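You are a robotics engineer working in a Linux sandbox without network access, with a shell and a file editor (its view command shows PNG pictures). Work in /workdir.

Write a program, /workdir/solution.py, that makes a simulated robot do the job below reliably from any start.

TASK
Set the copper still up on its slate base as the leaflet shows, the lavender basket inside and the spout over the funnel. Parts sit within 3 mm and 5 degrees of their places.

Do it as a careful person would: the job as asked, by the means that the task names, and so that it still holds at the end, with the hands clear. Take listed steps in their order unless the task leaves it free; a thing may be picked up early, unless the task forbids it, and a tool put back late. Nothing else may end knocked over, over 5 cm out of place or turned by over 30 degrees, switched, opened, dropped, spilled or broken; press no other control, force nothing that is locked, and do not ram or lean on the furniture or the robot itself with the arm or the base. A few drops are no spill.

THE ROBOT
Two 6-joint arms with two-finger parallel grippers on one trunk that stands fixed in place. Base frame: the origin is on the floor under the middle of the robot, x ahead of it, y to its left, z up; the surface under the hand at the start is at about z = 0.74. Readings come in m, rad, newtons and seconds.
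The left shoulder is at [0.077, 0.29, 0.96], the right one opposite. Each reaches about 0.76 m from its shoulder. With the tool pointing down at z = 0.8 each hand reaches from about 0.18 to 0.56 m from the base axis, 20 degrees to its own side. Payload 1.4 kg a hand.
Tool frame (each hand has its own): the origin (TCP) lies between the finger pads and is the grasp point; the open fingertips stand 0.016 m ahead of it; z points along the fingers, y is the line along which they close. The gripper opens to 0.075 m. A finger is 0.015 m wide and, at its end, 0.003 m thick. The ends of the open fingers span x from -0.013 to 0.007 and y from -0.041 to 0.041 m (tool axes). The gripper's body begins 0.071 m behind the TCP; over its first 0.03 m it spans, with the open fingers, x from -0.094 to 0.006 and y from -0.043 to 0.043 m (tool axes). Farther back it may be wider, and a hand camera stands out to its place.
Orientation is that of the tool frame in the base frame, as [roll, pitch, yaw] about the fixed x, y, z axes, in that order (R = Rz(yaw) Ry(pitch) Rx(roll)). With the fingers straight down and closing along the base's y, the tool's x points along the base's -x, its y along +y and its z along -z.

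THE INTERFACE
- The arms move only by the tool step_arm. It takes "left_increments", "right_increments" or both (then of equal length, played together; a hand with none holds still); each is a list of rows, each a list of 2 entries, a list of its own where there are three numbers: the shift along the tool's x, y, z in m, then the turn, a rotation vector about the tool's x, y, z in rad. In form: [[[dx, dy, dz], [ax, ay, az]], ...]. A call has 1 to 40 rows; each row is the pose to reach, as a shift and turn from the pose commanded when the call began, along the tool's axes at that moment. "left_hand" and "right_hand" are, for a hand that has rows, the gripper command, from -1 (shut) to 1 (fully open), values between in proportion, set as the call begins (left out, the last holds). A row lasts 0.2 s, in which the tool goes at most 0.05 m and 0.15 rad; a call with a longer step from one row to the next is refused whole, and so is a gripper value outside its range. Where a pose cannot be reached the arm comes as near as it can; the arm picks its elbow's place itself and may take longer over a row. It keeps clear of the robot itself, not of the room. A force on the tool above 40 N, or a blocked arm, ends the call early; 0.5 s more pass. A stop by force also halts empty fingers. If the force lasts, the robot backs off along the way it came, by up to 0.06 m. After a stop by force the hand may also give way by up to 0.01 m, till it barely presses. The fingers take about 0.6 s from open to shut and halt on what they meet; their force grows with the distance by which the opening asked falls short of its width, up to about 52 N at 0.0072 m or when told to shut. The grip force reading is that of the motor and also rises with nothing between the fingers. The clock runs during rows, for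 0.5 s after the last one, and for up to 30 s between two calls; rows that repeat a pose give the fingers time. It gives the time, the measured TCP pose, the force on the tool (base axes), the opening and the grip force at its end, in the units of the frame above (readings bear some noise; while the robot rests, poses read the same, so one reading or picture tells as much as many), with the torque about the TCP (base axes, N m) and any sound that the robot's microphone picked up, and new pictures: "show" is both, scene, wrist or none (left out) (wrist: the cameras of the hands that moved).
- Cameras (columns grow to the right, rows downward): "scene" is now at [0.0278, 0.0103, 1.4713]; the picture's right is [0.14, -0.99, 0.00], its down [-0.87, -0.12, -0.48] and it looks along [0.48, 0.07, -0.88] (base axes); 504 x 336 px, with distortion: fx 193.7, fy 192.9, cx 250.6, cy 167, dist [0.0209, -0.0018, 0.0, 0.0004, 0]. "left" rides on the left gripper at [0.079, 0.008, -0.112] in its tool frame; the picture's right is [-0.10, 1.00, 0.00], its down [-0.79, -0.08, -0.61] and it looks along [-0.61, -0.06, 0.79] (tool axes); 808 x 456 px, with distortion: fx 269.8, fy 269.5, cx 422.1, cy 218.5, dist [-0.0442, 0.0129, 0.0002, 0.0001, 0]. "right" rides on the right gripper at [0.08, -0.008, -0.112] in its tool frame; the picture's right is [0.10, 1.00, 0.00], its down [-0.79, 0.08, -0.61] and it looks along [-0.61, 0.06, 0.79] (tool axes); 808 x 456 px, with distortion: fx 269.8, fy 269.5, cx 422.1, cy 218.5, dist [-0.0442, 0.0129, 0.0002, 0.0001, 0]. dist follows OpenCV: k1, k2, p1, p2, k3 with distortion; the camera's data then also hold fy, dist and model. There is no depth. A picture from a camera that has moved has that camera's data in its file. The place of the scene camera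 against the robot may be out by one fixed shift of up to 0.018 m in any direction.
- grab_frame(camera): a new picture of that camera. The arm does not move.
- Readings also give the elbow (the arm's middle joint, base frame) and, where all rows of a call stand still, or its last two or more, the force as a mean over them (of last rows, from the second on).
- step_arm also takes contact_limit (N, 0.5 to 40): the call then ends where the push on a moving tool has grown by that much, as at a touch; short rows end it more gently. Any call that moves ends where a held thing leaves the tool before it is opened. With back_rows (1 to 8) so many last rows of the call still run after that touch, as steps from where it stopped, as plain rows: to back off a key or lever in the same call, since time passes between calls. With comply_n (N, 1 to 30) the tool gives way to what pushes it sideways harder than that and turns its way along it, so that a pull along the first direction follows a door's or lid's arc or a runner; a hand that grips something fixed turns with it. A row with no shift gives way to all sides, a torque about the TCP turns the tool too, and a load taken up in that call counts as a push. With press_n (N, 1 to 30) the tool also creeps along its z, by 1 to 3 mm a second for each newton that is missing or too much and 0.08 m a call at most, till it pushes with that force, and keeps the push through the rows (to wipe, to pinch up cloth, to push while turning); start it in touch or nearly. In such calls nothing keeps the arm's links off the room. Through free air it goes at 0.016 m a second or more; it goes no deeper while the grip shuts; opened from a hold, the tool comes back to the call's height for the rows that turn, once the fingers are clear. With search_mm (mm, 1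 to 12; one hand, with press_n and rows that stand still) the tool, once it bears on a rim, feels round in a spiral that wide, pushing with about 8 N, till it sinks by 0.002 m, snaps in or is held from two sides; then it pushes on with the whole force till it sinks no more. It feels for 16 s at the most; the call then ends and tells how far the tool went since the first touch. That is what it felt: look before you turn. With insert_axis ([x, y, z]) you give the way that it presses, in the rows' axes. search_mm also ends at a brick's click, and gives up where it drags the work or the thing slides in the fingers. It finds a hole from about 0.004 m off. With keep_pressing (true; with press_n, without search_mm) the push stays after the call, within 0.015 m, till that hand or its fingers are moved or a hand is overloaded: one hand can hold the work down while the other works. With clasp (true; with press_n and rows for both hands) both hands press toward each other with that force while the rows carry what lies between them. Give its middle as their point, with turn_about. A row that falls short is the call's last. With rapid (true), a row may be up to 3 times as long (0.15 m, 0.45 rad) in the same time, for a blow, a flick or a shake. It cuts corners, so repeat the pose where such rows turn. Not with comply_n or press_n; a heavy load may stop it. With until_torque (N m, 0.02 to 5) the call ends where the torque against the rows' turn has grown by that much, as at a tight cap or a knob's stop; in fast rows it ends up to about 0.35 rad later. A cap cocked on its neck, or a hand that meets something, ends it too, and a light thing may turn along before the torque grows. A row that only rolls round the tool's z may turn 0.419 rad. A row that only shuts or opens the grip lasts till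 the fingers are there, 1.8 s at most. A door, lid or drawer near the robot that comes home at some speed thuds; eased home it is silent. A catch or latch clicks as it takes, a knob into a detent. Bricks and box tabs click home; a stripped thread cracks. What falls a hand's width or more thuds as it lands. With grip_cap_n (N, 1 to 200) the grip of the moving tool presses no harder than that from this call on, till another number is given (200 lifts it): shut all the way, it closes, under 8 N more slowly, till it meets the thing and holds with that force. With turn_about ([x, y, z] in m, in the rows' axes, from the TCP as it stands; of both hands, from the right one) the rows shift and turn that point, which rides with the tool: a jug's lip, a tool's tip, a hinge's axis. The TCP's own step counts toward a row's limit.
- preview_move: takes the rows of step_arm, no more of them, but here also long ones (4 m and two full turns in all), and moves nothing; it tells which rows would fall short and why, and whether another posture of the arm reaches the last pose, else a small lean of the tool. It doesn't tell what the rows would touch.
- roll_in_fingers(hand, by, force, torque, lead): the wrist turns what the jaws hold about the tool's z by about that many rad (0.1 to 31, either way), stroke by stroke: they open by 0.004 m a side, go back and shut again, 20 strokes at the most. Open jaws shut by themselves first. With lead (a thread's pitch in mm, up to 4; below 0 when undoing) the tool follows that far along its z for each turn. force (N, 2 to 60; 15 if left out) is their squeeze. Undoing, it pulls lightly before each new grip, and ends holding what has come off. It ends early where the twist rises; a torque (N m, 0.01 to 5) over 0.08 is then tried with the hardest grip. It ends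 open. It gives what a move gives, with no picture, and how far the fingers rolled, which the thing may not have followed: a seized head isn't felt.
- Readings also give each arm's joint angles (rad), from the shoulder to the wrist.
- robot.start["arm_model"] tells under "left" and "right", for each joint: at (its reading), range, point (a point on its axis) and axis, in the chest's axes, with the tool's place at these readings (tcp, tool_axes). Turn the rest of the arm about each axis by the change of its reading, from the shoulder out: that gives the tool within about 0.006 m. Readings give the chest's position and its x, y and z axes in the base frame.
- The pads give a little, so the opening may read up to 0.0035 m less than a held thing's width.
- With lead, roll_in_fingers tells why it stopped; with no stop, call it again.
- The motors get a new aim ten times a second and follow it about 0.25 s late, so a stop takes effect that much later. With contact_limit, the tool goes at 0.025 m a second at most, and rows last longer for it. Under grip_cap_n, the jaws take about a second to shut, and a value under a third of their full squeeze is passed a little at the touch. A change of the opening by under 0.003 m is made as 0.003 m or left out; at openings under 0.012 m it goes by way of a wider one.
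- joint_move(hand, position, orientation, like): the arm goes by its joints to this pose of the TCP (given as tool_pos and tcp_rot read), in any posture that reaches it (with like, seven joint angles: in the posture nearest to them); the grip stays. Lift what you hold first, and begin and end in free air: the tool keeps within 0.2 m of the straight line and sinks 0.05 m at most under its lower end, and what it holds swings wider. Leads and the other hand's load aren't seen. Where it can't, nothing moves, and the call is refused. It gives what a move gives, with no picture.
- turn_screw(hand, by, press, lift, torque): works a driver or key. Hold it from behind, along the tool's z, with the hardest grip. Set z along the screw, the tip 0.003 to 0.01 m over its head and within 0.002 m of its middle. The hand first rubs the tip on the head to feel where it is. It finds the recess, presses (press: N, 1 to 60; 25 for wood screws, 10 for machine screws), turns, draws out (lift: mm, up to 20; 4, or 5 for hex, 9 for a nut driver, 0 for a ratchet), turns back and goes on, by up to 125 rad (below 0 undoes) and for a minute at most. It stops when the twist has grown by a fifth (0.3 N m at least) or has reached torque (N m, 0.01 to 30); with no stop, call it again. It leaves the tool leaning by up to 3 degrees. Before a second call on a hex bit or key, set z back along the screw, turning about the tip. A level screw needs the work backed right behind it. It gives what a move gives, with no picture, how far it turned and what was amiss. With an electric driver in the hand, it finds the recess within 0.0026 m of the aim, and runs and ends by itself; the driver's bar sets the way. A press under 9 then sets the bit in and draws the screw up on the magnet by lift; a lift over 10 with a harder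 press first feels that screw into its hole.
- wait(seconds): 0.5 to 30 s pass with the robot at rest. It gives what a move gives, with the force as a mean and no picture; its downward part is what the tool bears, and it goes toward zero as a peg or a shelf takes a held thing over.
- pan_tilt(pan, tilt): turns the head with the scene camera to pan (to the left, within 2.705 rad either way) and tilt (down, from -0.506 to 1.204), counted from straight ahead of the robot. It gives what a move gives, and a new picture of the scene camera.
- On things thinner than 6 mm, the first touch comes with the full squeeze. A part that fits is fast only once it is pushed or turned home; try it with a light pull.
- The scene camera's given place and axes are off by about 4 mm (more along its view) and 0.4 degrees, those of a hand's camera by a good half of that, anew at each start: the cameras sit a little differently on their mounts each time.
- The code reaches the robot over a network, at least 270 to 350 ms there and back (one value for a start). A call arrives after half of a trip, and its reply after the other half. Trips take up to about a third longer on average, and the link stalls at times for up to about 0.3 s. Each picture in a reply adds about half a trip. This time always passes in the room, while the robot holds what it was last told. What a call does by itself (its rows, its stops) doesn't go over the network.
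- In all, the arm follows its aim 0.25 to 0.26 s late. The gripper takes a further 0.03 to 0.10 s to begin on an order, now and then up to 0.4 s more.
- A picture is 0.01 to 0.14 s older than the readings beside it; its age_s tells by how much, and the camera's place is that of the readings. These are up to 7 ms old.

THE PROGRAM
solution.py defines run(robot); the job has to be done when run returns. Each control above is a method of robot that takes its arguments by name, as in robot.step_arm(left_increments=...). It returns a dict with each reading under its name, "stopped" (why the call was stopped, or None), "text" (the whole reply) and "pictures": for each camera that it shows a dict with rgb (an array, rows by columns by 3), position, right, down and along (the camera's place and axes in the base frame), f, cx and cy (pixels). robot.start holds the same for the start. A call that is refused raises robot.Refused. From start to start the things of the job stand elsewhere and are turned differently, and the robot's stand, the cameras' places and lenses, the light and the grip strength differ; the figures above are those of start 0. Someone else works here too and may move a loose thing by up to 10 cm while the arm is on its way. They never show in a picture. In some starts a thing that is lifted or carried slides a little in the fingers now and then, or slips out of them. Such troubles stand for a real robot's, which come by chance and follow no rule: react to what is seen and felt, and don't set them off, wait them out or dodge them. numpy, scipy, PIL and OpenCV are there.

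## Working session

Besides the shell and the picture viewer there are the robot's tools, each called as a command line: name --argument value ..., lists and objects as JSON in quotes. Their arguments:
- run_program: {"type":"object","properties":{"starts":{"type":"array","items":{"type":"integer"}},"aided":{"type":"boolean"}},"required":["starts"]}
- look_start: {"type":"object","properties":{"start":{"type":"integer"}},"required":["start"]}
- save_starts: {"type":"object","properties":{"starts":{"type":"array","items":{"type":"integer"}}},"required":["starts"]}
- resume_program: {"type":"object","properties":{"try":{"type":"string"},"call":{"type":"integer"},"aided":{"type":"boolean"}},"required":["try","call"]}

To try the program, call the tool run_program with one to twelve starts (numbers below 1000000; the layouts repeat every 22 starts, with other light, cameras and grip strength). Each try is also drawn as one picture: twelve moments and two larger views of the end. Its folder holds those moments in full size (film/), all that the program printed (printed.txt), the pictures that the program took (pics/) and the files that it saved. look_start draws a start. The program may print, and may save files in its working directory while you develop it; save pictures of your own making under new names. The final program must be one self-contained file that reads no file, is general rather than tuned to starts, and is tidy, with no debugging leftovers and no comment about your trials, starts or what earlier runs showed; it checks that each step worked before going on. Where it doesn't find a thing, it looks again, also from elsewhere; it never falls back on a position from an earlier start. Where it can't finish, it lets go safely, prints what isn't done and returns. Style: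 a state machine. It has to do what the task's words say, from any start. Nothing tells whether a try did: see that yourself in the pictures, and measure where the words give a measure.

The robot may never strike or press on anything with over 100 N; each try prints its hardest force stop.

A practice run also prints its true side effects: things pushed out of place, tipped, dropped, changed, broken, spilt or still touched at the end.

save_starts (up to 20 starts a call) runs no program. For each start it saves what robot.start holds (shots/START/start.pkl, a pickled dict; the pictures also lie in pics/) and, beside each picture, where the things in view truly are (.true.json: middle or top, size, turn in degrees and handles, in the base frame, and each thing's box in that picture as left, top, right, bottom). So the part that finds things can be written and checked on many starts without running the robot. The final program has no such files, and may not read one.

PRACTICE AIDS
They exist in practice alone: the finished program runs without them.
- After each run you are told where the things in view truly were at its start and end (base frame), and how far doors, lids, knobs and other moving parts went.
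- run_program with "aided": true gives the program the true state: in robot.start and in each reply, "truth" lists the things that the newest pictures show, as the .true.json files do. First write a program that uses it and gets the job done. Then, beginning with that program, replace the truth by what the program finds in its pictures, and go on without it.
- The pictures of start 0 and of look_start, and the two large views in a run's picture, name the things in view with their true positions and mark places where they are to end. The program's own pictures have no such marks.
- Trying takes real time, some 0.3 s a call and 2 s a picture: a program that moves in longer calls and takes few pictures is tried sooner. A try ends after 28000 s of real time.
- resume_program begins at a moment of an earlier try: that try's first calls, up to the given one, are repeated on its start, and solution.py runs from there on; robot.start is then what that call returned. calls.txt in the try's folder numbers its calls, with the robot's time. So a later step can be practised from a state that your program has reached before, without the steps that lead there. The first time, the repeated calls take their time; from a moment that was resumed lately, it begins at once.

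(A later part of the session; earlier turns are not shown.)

```bash
cd /workdir && cat src/50_find.py src/70_motion.py
```

```text
# ---------------------------------------------------------------- finding things

TONES = {  # brightness, redness and blueness against the table: their means and spreads
    "copper": ((-0.7, 0.46, -0.32), (0.7, 0.15, 0.27)), "brass": ((-0.65, 0.19, -0.6), (0.7, 0.11, 0.24)),
    "iron": ((-1.4, 0, 0.1), (0.42, 0.12, 0.17)), "slate": ((-0.52, -0.1, 0.16), (0.28, 0.055, 0.075)),
    "glass": ((-0.42, -0.29, 0.42), (0.35, 0.14, 0.15)), "lavender": ((-0.5, 0.13, 0.66), (0.4, 0.09, 0.18)),
    "white": ((-0.25, -0.03, 0.14), (0.6, 0.06, 0.065)), "navy": ((-0.6, -0.07, 0.3), (0.5, 0.09, 0.12)),
    "oak": ((-0.3, 0.13, -0.17), (0.45, 0.055, 0.075)), "paper": ((-0.5, -0.1, 0.2), (0.5, 0.08, 0.09)),
    "table": ((-0.15, 0.01, 0.0), (0.45, 0.05, 0.055))}
TONED_LIKE = {"steel": "white", "cork": "oak"}
FIXTURES = ("base", "block")
ROUND = ("burner", "boiler", "basket", "dome", "flask", "funnel", "thermometer")
NEARLY_ROUND = ("wide stand", "tall stand", "pot")
LARGE = ("block", "boiler", "pot", "dome", "wide stand", "tall stand", "burner", "basket", "flask")
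SMALL = ("pipe", "thermometer", "funnel")
TABLE_AREA = ((0.1, -0.58), (0.88, 0.74))


def likeness(tones, stuff):
    mean, spread = np.float32(TONES[TONED_LIKE.get(stuff, stuff)])
    return np.exp(-0.5 * np.square((tones - mean) / spread) @ np.ones(3, np.float32))


def lying(mesh, R, height=TABLE_Z):
    """The mesh turned by R, its centre over the origin and its lowest point at a height."""
    return pose(R, (*-(R @ mesh.centre)[:2], height - (mesh.corners @ R[2]).min()))


@functools.cache
def resting_rolls(name):
    """The rolls about its x axis at which a thing can rest on the table, the likeliest first."""
    if name in FIXTURES:
        return [0.0]
    if name == "pipe":
        return [91 * DEG, -91 * DEG]
    mesh, rolls = MESHES[name], np.arange(181 if name == "funnel" else 150) * DEG
    height = -((mesh.corners - mesh.mass_centre)[:, 1:] @ (np.sin(rolls), np.cos(rolls))).min(0)
    stable = rolls[(height == ndimage.minimum_filter1d(height, 11)) & (rolls != 149 * DEG)]
    stable = list(stable) + [-roll for roll in stable if name == "pot" and roll > 0]
    return sorted(stable, key=abs)[name == "thermometer":]


def likely_rolls(name):
    """The resting rolls, and those of the pipe when it leans on something."""
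    return resting_rolls(name) + [roll * DEG for roll in (0, 60, -60, 30, -30) if name == "pipe"]


def levelled(name, M):
    """The same pose; a round part that leans is spun so that its x axis is level."""
    if name in ROUND and np.hypot(*M[2, :2]) > 0.05:
        return M @ pose(rot_z(heading(M[2, :2]) - np.pi / 2))
    return M


class Volume:
    """For each stuff and each point of a grid over the table: the share of the views that show it there."""

    CELL, LEVEL, LEVELS = 4 * MM, 9 * MM, 11
    LOW_CLUTTER = 0.085

    def __init__(self, views=(), obstacles=()):
        (x0, y0), (x1, y1) = TABLE_AREA
        self.origin = np.array([x0, y0, TABLE_Z + 3 * MM])
        self.shape = (self.LEVELS, int((x1 - x0) / self.CELL), int((y1 - y0) / self.CELL))
        level, row, column = np.indices(self.shape).reshape(3, -1)
        self.points = np.float32(self.origin + np.column_stack([row * self.CELL, column * self.CELL, level * self.LEVEL]))
        self.coarse = np.ravel_multi_index((level - level % 2, row - row % 2, column - column % 2), self.shape)
        self.places = self.points[:self.shape[1] * self.shape[2], :2]
        self.sums = {stuff: np.zeros(self.shape, np.float32) for stuff in TONES}
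        self.total = np.full(self.shape, 0.3, np.float32)
        self.on_table, self.barred = np.ones(self.shape[1:], bool), np.zeros(self.shape[1:], bool)
        for view in views:
            self.add(view, obstacles)

    def add(self, view, obstacles):
        uv, seen = view.sees(self.points)
        tested = seen & (self.coarse == np.arange(len(seen)))
        tested[tested] = ~in_sight(view.eye, self.points[tested], obstacles)
        seen = np.flatnonzero(seen & ~tested[self.coarse])
        weight = np.minimum(0.3 ** 2 / np.square(self.points[seen] - np.float32(view.eye)).sum(1), 1)
        tones = sample(view.tones, uv[seen])
        self.total.ravel()[seen] += weight
        for stuff, sums in self.sums.items():
            sums.ravel()[seen] += weight * likeness(tones, stuff)

    def share(self, stuff):
        return self.sums[stuff] / self.total

    def table_edges(self):
        """The x of the table's near edge and the y of its right edge."""
        bare, (xs, ys) = self.share("table")[0], self.places.T.reshape((2,) + self.shape[1:])
        xs, ys = xs[:, 0], ys[0]
        near = xs[np.argmax(np.percentile(bare[:, (ys > -0.15) & (ys < 0.5)], 70, axis=1) > 0.5)]
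        along = np.percentile(bare[(xs > near + 0.01) & (xs < near + 0.45)], 80, axis=0)
        step = ndimage.gaussian_filter1d(along, 1.5, order=1) * (ndimage.minimum_filter1d(along, 9) < 0.55)
        beyond = np.maximum.accumulate(ndimage.uniform_filter1d(along, 7)) < 0.65
        return near, ys[np.argmax(step * ndimage.maximum_filter1d(beyond, 9))]

    def keep_to_table(self, near, right):
        self.on_table = (self.places > (near - 15 * MM, right - 15 * MM)).all(1).reshape(self.shape[1:])

    def footprint(self, mesh, M, margin=8 * MM):
        near = np.flatnonzero(np.linalg.norm(self.places - apply(M, mesh.centre)[:2], axis=1) < mesh.radius)
        free = np.ones(self.shape[1:], bool)
        free.ravel()[near] = np.isnan(mesh.tops(M, self.places[near])[0])
        return (ndimage.distance_transform_edt(free) * self.CELL <= margin) & ~free.all()

    def large_things(self, world):
        """The cells under large things other than the known ones."""
        covered = (self.share("table")[0] < 0.25) & self.on_table
        for thing in world.things.values():
            if thing.pose is not None:
                covered &= ~self.footprint(thing.mesh, thing.pose, (20 if thing.name in SMALL else 8) * MM)
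        return ndimage.binary_opening(covered, np.ones((15, 15)))

    def clutter(self, covered):
        """The heights of large things that are no parts: sheets at the back lean away, the rest are low."""
        labels, rows = ndimage.label(covered)[0], np.arange(self.shape[1])[:, None]
        behind = covered & np.isin(labels, labels[-12:])
        front = ndimage.median_filter(np.where(behind.any(0), behind.argmax(0), len(rows)), 45)
        paper = (self.share("paper")[0] * ((rows >= front) & (rows < front + 15))).sum(0) / 15
        front = np.where(ndimage.grey_closing(paper, 25) > 0.2, front, len(rows))
        depth = np.maximum(rows + 1 - ndimage.minimum_filter1d(front, 3), 0) * self.CELL
        return np.maximum(np.minimum(1.9 * depth, 0.28), self.LOW_CLUTTER * (covered & ~behind))

    def probes(self, mesh, M):
        """Points in a thing's faces and on the table beside it, each with a stuff to look for and a weight."""
        random = np.random.default_rng(0)
        shown = mesh.area * np.clip(mesh.normal @ M[2, :3] + 0.8, 0, 1)
        face = random.choice(len(shown), 1500, p=shown / shown.sum())
        mix = random.dirichlet(np.ones(4) / 2, len(face))
        points = apply(M, np.einsum("nk,nkd->nd", mix, mesh.quads[face]) - 1.5 * MM * mesh.normal[face])
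        stuff = np.array([TONED_LIKE.get(s, s) for s in mesh.stuff[face]])
        usable = (points[:, 2] < self.origin[2] + self.LEVELS * self.LEVEL) & np.isin(stuff, list(TONES))
        kinds, counts = np.unique(stuff[usable], return_counts=True)
        bearing = random.uniform(0, 2 * np.pi, len(points))
        beside = (points[:, :2] + 16 * MM * np.column_stack([np.cos(bearing), np.sin(bearing)]))[usable]
        beside = beside[np.isnan(mesh.tops(M, beside)[0]) & (cKDTree(points[:, :2]).query(beside)[0] > 7 * MM)]
        probes = []
        for kind, weight in zip(kinds, counts ** 0.7 / (counts ** 0.7).sum()):
            inner = points[usable & (stuff == kind)][:int(80 * weight) + 3]
            outer = random.permutation(beside)[:int(40 * weight) + 3]
            for sought, within, without in ((kind, 1.0, -0.6), ("table", -0.5, 0.4)):
                probes += [(p[:2], p[2], sought, within * weight / len(inner)) for p in inner]
                probes += [(p, TABLE_Z, sought, without * weight / len(outer)) for p in outer]
        return probes

    def peaks(self, mesh, M, yaws, count):
        """The places where a thing, resting as M and turned to one of the yaws, best matches the colours."""
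        probes = self.probes(mesh, M)
        pad = int(max(np.linalg.norm(probe[0]) for probe in probes) / self.CELL) + 2
        shares = {stuff: np.where(self.barred, np.float32(0.5 * (stuff == "table")), self.share(stuff))
                  for stuff in {probe[2] for probe in probes}}
        padded = {stuff: np.pad(share, ((0, 0), (pad, pad), (pad, pad)), "edge") for stuff, share in shares.items()}
        scores = np.repeat(np.float32((self.on_table & ~self.barred) - 1.0)[None], len(yaws), 0)
        for score, yaw in zip(scores, yaws):
            R = rot_z(yaw)[:2, :2] / self.CELL
            for xy, z, stuff, weight in probes:
                i, j = np.round(R @ xy).astype(int) + pad
                level = min(max(round((z - self.origin[2]) / self.LEVEL), 0), self.LEVELS - 1)
                score += np.float32(weight) * padded[stuff][level, i:i + self.shape[1], j:j + self.shape[2]]
        found = []
        for _ in range(count):
            k, i, j = np.unravel_index(scores.argmax(), scores.shape)
            found.append((scores[k, i, j], pose(rot_z(yaws[k]), (*self.origin[:2] + (i * self.CELL, j * self.CELL), 0)) @ M))
            scores[np.abs(wrap(yaws - yaws[k])) < 35 * DEG, max(i - 4, 0):i + 5, max(j - 4, 0):j + 5] = -1
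        return found


def candidates(volume, name, rolls, heights=(TABLE_Z,)):
    """Likely poses of a thing: the best of each way of resting first, then the others."""
    mesh, found = MESHES[name], []
    for roll, height in itertools.product(rolls, heights):
        standing = abs(np.sin(roll)) < 0.01
        span = 1 if standing and name in ROUND + ("pot",) else 90 if standing and "stand" in name else 360
        yaws = np.arange(0, span, 6 if mesh.radius > 0.08 else 15) * DEG
        peaks = volume.peaks(mesh, lying(mesh, rot_x(roll), height), yaws, 6)
        found += [(score - 0.04 * rank, M) for rank, (score, M) in enumerate(peaks)]
    yield from [M for _, M in sorted(found, key=lambda entry: -entry[0])][:16]


def racked(world, name):
    """The poses in which a small part may stand in the holes of the oak block."""
    block = world.things["block"].pose
    if block is None or name not in SMALL:
        return []
    if name == "pipe":
        return [block @ shift(HOLES[0] * MM - 0.14, 0, 0.045)]
    return [block @ shift(x * MM, 0, 0.006) for x in HOLES]


def askew(name, seat):
    """The poses of a part on its seat: straight, and caught on the rim to each side."""
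    tilt = min(np.arctan2(SEATS[name].depth, MESHES[name].radius), 25 * DEG)
    lean = shift(z=SEATS[name].depth / 2) @ pose(rot_y(tilt))
    return [seat] + [seat @ pose(rot_z(yaw)) @ lean @ pose(rot_z(-yaw)) for yaw in np.arange(6) * np.pi / 3]


def best_views(world, views, name, M, count):
    """The views that show most of a thing, and from nearest by."""
    corners, obstacles = MESHES[name].corners, world.obstacles(but=name)
    points, worth = apply(M, corners[::len(corners) // 40 + 1]), []
    for view in views:
        seen = in_sight(view.eye, points[view.sees(points)[1]], obstacles).sum() / len(points)
        worth.append(seen ** 2 / np.linalg.norm(view.eye - points.mean(0)))
    return [views[k] for k in np.argsort(worth)[::-1][:count] if worth[k] > 0.1]


def colour_match(world, views, name):
    """How well the pixels just within a thing's rim have the tones of its stuffs."""
    values = []
    for view in views:
        outline = world.outline(view, name)
        tones = sample(view.tones, outline.uv - 1.7 * outline.normal)
        for stuff in set(outline.stuff) & (set(TONES) | set(TONED_LIKE)):
            values += list(likeness(tones[outline.rim & (outline.stuff == stuff)], stuff))
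    return np.mean(values) if values else 0.0


def best_spin(world, views, name, spins):
    """Of some turns of a nearly round thing about its axis, the one that puts its legs or its spout on edges."""
    thing, merits = world.things[name], np.zeros(len(spins))
    for k, view in itertools.product(range(len(spins)), views):
        outline = world.outline(view, name, world.in_room(thing, view) @ pose(rot_z(spins[k])))
        if len(outline.only(~outline.round)):
            tones = sample(view.tones, outline.uv - 1.5 * outline.normal)
            merits[k] += (1 / (1 + (view.distance_to_edge(outline.uv, outline.normal) / 1.5) ** 2) - 0.4).sum()
            merits[k] += (likeness(tones, outline.stuff[0]) - 0.2).sum()
    return spins[merits.argmax()] if merits.max() > 3 else 0.0


def settle(world, name, slack=3 * MM):
    """Sets a thing down at its fitted pose, firmly if it rests on the table in one of its usual ways."""
    mesh, M = MESHES[name], levelled(name, world.things[name].pose)
    low = apply(M, mesh.corners)[:, 2].min() - TABLE_Z
    for roll in resting_rolls(name):
        if name in FIXTURES or (angle_between(M[2, :3], rot_x(roll)[2]) < 4 * DEG and abs(low) < 3 * MM):
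            M = shift(*apply(M, mesh.centre)[:2]) @ lying(mesh, rot_z(heading(M[:3, 0])) @ rot_x(roll))
            tip = (0.1 if abs(np.sin(roll)) < 0.01 else 0.7) * DEG
            return world.put(name, M, [slack, slack, 0.3 * MM, tip, tip, 10 * DEG], about=mesh.centre)
    world.put(name, M, [slack] * 3 + [10 * DEG] * 3, about=mesh.centre)


def locate(world, views, name, poses):
    """Tries poses for a thing against the views, and keeps the best one if it is good enough."""
    mesh, before, best = MESHES[name], world.snapshot(), (0.0, None)
    plays = [view.play.copy() for view in views]
    spread = [5 * MM, 5 * MM, 0.3 * MM, 0.1 * DEG, 0.1 * DEG, 4 * DEG] if name in FIXTURES else \
        [3.5 * MM, 3.5 * MM, 3 * MM, 6 * DEG, 6 * DEG, (4 if mesh.radius > 0.08 else 12) * DEG]
    for tried, M in enumerate(poses):
        chosen = best_views(world, views, name, M, 5)
        if not chosen:
            continue
        world.put(name, M, spread, about=mesh.centre)
        world.fit(chosen, [name], (3, 2), search=True)
        share, count = world.support(chosen, name)
        merit = share * min(1, count / 40) + 0.5 * colour_match(world, chosen, name)
        if merit > best[0]:
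            best = merit, world.things[name].pose
        world.restore(before, views, plays)
        if best[0] > 1.0 and tried >= 2 or best[0] > 1.15:
            break
    if best[0] < 0.8:
        return False
    world.things[name].pose, world.things[name].holder = best[1], None
    chosen = best_views(world, views, name, best[1], 8)
    if name in NEARLY_ROUND:
        spin = best_spin(world, chosen[:6], name, np.arange(0, 360 if name == "pot" else 90, 3) * DEG)
        world.things[name].pose = best[1] @ pose(rot_z(spin))
    settle(world, name)
    world.fit(chosen, [name], (3, 2, 1.5))
    return True


def locate_base(world, views):
    """Finds the base in pictures of arms that are not yet calibrated, and calibrates them on it."""
    before, best = world.snapshot(), (0.0, None)
    for M in candidates(Volume(views), "base", [0.0]):
        for M in (M, M @ pose(rot_z(np.pi))):
            world.put("base", M, [10 * MM, 10 * MM, 0.3 * MM, 0.1 * DEG, 0.1 * DEG, 3.5 * DEG])
            chosen = best_views(world, views, "base", M, 4)
            merit = sum(align(world, view, ["base"], 0.7) for view in chosen) / 4
            if merit > best[0]:
                best = merit, world.snapshot(), [view.play.copy() for view in views], chosen
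            world.restore(before, views)
        if best[0] > 0.8:
            break
    if best[0] < 0.4:
        return False
    world.restore(best[1], views, best[2])
    left = [view for view in best_views(world, views, "base", world.things["base"].pose, len(views)) if view not in best[3]]
    for _ in range(2):
        left = [view for view in left if not align(world, view, ["base"], 0.7)]
    return True


def fit_afresh(world, views):
    """One fit of both arms and all known things to all views, free of the order in which they were found."""
    names = world.known()
    world.covariance = world.first_covariance.copy()
    for name in names:
        settle(world, name, 0.2)
    world.fit(views, names, (3, 2, 2, 1.5), fingers=True, afresh=True)


def align(world, view, names, least):
    """Fits one view to known things. Gives the share of their rims on edges, or 0 and no change below the least."""
    before = world.snapshot()
    world.fit([view], names, search=True)
    shares, counts = np.transpose([world.support([view], name) for name in names])
    share = shares @ counts / max(counts.sum(), 40)
    if share < least:
        world.restore(before, [view])
    return share if share >= least else 0.0


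def misfits(world, view, name):
    share, count = world.support([view], name)
    return count >= 30 and share < 0.5


def refit(world, view, name):
    """Fits one thing by itself, with ever more slack while it fits poorly. Tells whether it was found."""
    thing, before, play = world.things[name], world.snapshot(), view.play.copy()
    best, looseness = (-1.0,), np.repeat([2.2 * MM, 4 * DEG], 3)
    if thing.holder is None and apply(thing.pose, thing.mesh.corners)[:, 2].min() < TABLE_Z + 3 * MM:
        looseness[2:5] /= 10
    for slack in (0, 1, 2.5):
        world.restore(before, [view], [play])
        if slack:
            world.put(name, thing.pose, slack * looseness, thing.holder, thing.mesh.centre)
        world.fit([view], [name], search=True)
        if name in NEARLY_ROUND:
            spin = best_spin(world, [view], name, np.arange(-18, 19, 1.5) * DEG)
            if abs(spin) > 2 * DEG:
                spread = [0.7 * MM] * 3 + [0.7 * DEG, 0.7 * DEG, 2 * DEG]
                world.put(name, thing.pose @ pose(rot_z(spin)), spread, thing.holder, thing.mesh.centre)
                world.fit([view], [name], (2, 1.5))
        share, count = world.support([view], name)
        if count < 30 and not slack:
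            return True
        merit = share * min(1, count / 30) - 0.07 * (slack > 0)
        if merit > best[0]:
            best = merit, world.snapshot(), view.play.copy()
        if best[0] > 0.8:
            break
    found = best[0] > 0.52
    world.restore(best[1] if found else before, [view], [best[2] if found else play])
    return found
# ---------------------------------------------------------------- moving an arm

class Trouble(Exception):
    """A step did not go as planned."""


class Arm:
    """Drives one arm by true tool poses, and makes up for the lag of its soft joints."""

    LONGEST_STEP, LOADED_STEP, WIDEST_TURN, MOST_ROWS = 0.04, 0.024, 0.12, 40
    FRICTION = np.array([1.7, 5.6, 3.2, 2.6, 2.2, 3.0]) * 1e-3  # rad by which each joint trails its motion
    GIVE = np.array([12.5, 12.5, 12.5, 55, 50, 50]) * 1e-3  # rad per N m
    REVERSAL, MOST_BIAS = 0.006, np.repeat([8 * MM, 0.03], 3)

    def __init__(self, robot, room, hand):
        self.robot, self.room, self.world, self.hand = robot, room, room.world, hand
        self.calibration = self.world.arms[hand]
        self.command = tool_pose(robot.start, hand)
        self.drag, self.bias = np.zeros((2, 6))
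        self.read(robot.start)

    def read(self, reply):
        self.q = solve_joints(self.hand, tool_pose(reply, self.hand))[0]
        self.gap = reply[self.hand + "_finger_gap"]
        self.picture = reply["pictures"].get(self.hand)
        self.refresh()

    def refresh(self):
        thing = self.held()
        self.calibration.payload = () if thing is None else ((6, MASS[thing.name], apply(thing.pose, thing.mesh.mass_centre)),)
        self.tool = self.calibration.frames(self.q, self.calibration.play)[-1]
        self.world.tools[self.hand] = self.tool
        self.room.set_arm(self.hand, self.tool, self.gap, self.load())

    def held(self):
        return next((thing for thing in self.world.things.values() if thing.holder == self.hand), None)

    def load(self):
        thing = self.held()
        if thing is None:
            return None
        return np.column_stack([apply(thing.pose, thing.mesh.spheres[:, :3]), thing.mesh.spheres[:, 3]])

    def view(self):
        return View(self.calibration, self.picture, self.q, self.gap)

    def send(self, poses, picture=False, gap=None):
        """Plays commanded poses, one to a row."""
        options = {} if gap is None else {self.hand + "_hand": float(np.clip(2 * gap / FULL_GAP - 1, -1, 1))}
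        for first in range(0, len(poses), self.MOST_ROWS):
            part = poses[first:first + self.MOST_ROWS]
            rows = [[M[:3, 3].tolist(), turn_vector(M[:3, :3]).tolist()] for M in inverse(self.command) @ part]
            if picture and first + len(part) == len(poses):
                options["show"] = "wrist"
            try:
                reply = self.robot.step_arm(**{self.hand + "_increments": rows}, **options)
            except self.robot.Refused as refusal:
                raise Trouble(f"a move was refused: {refusal}") from None
            self.read(reply)
            halt = reply["stopped"] or next((reply[key] for key in reply if "out of reach" in key), None)
            self.command = tool_pose(reply, self.hand) if halt else part[-1]
            if halt:
                self.drag, self.bias = np.zeros((2, 6))
                raise Trouble(f"the {self.hand} arm was halted: {halt}")

    def play(self, joints, steps, rest, **options):
        """Goes through commanded joint angles, at most a step's length in each row, and rests there."""
        joints = np.vstack([solve_joints(self.hand, self.command)[0], np.clip(joints, JOINT_LOW + 0.01, JOINT_HIGH - 0.01)])
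        fine = np.arange(4 * len(joints) - 3) / 4
        joints, steps = interpolate(fine, np.arange(len(joints)), joints), np.repeat(steps * np.ones(len(joints) - 1), 4)
        poses = forward(self.hand, joints)
        moves = inverse(poses[:-1]) @ poses[1:]
        rows = np.maximum(np.linalg.norm(moves[:, :3, 3], axis=1) / steps,
                          np.linalg.norm(turn_vector(moves[:, :3, :3]), axis=1) / self.WIDEST_TURN)
        clock = np.r_[0, np.cumsum(rows + 1e-9)]
        ticks = np.r_[np.linspace(0, clock[-1], int(clock[-1]) + 2)[1:], [clock[-1]] * rest]
        self.send(forward(self.hand, interpolate(ticks, clock, joints)), **options)

    def follow(self, tools, steps, rest=1, free=True, **options):
        """Goes through true tool poses. The commands lead by the expected lag; a free move improves its estimate."""
        last, commands = self.q, []
        for q in map(self.calibration.joints_for, tools):
            self.drag += (np.sign(q - last) - self.drag) * (1 - np.exp(-np.abs(q - last) / self.REVERSAL))
            self.bias *= np.exp(-np.abs(q - last).max() / 0.3)
            sag = self.GIVE * weight_torques(link_frames(self.hand, q), self.calibration.payload)
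            commands.append(nudged(forward(self.hand, q + self.FRICTION * self.drag - sag), self.bias))
            last = q
        self.play(solve_joints(self.hand, np.array(commands))[0], steps, rest, **options)
        if free:
            miss = offset(forward(self.hand, self.q), forward(self.hand, last))
            self.bias = np.clip(self.bias + 0.6 * miss, -self.MOST_BIAS, self.MOST_BIAS)

    def line(self, goal, step=10 * MM, start=None, **options):
        """Goes straight to a tool pose; by way of a start, if one is given."""
        first = self.tool if start is None else start
        way = offset(first, goal)
        shares = np.linspace(0, 1, int(np.linalg.norm(way[:3]) / 0.01) + 2)[start is None:]
        self.follow([nudged(first, share * way) for share in shares], step, **options)

    def miss(self, goal, point=np.zeros(3)):
        """How far a point of the tool frame is from where it would be at a pose."""
        return apply(self.tool, point) - apply(goal, point)

    def error(self, goal, point=np.zeros(3)):
        """One length for the miss of a point, whose height counts half, and for the turn."""
        swing = np.linalg.norm(offset(self.tool, goal)[3:])
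        return max(np.linalg.norm(self.miss(goal, point) * (1, 1, 0.5)), 0.05 * swing)

    def home_in(self, goal, tolerance, point, tries):
        """Corrects till a point of the tool frame is near enough to its place."""
        for _ in range(tries):
            if self.error(goal, point) > tolerance:
                self.line(goal)

    def travel(self, goal, gap=None, skip=(), picture=False):
        """Goes to a tool pose on a path that is clear of all known things."""
        path = self.room.path(self.hand, self.tool, goal, max(self.gap, gap or 0), self.load(), skip)
        if path is None:
            raise Trouble(f"the {self.hand} arm finds no free way")
        tools, clearance = path
        longest = self.LONGEST_STEP if self.held() is None else self.LOADED_STEP
        steps = np.clip(0.9 * ndimage.minimum_filter1d(clearance, 3), 12 * MM, longest)
        self.follow(tools[1:], steps[1:], rest=2, gap=gap, picture=picture)

    def swing(self, goal, picture=False):
        """Goes by the joints to a pose of the readings, high above the table."""
        self.play([solve_joints(self.hand, goal)[0]], self.LONGEST_STEP, 2, picture=picture)

    def stay(self, **options):
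        self.send(self.command[None], **options)

    def grip(self, gap):
        self.stay(gap=gap)

    def relax(self):
        """Takes the command back to where the arm is, so that it presses on nothing."""
        self.play([self.q], self.LONGEST_STEP, 0)
        self.drag, self.bias = np.zeros((2, 6))

    def parked(self):
        return self.error(PARK[self.hand]) < 0.02

    def park(self):
        if not self.parked():
            self.travel(PARK[self.hand])


def interpolate(at, places, rows):
    return np.column_stack([np.interp(at, places, column) for column in np.transpose(rows)])
```

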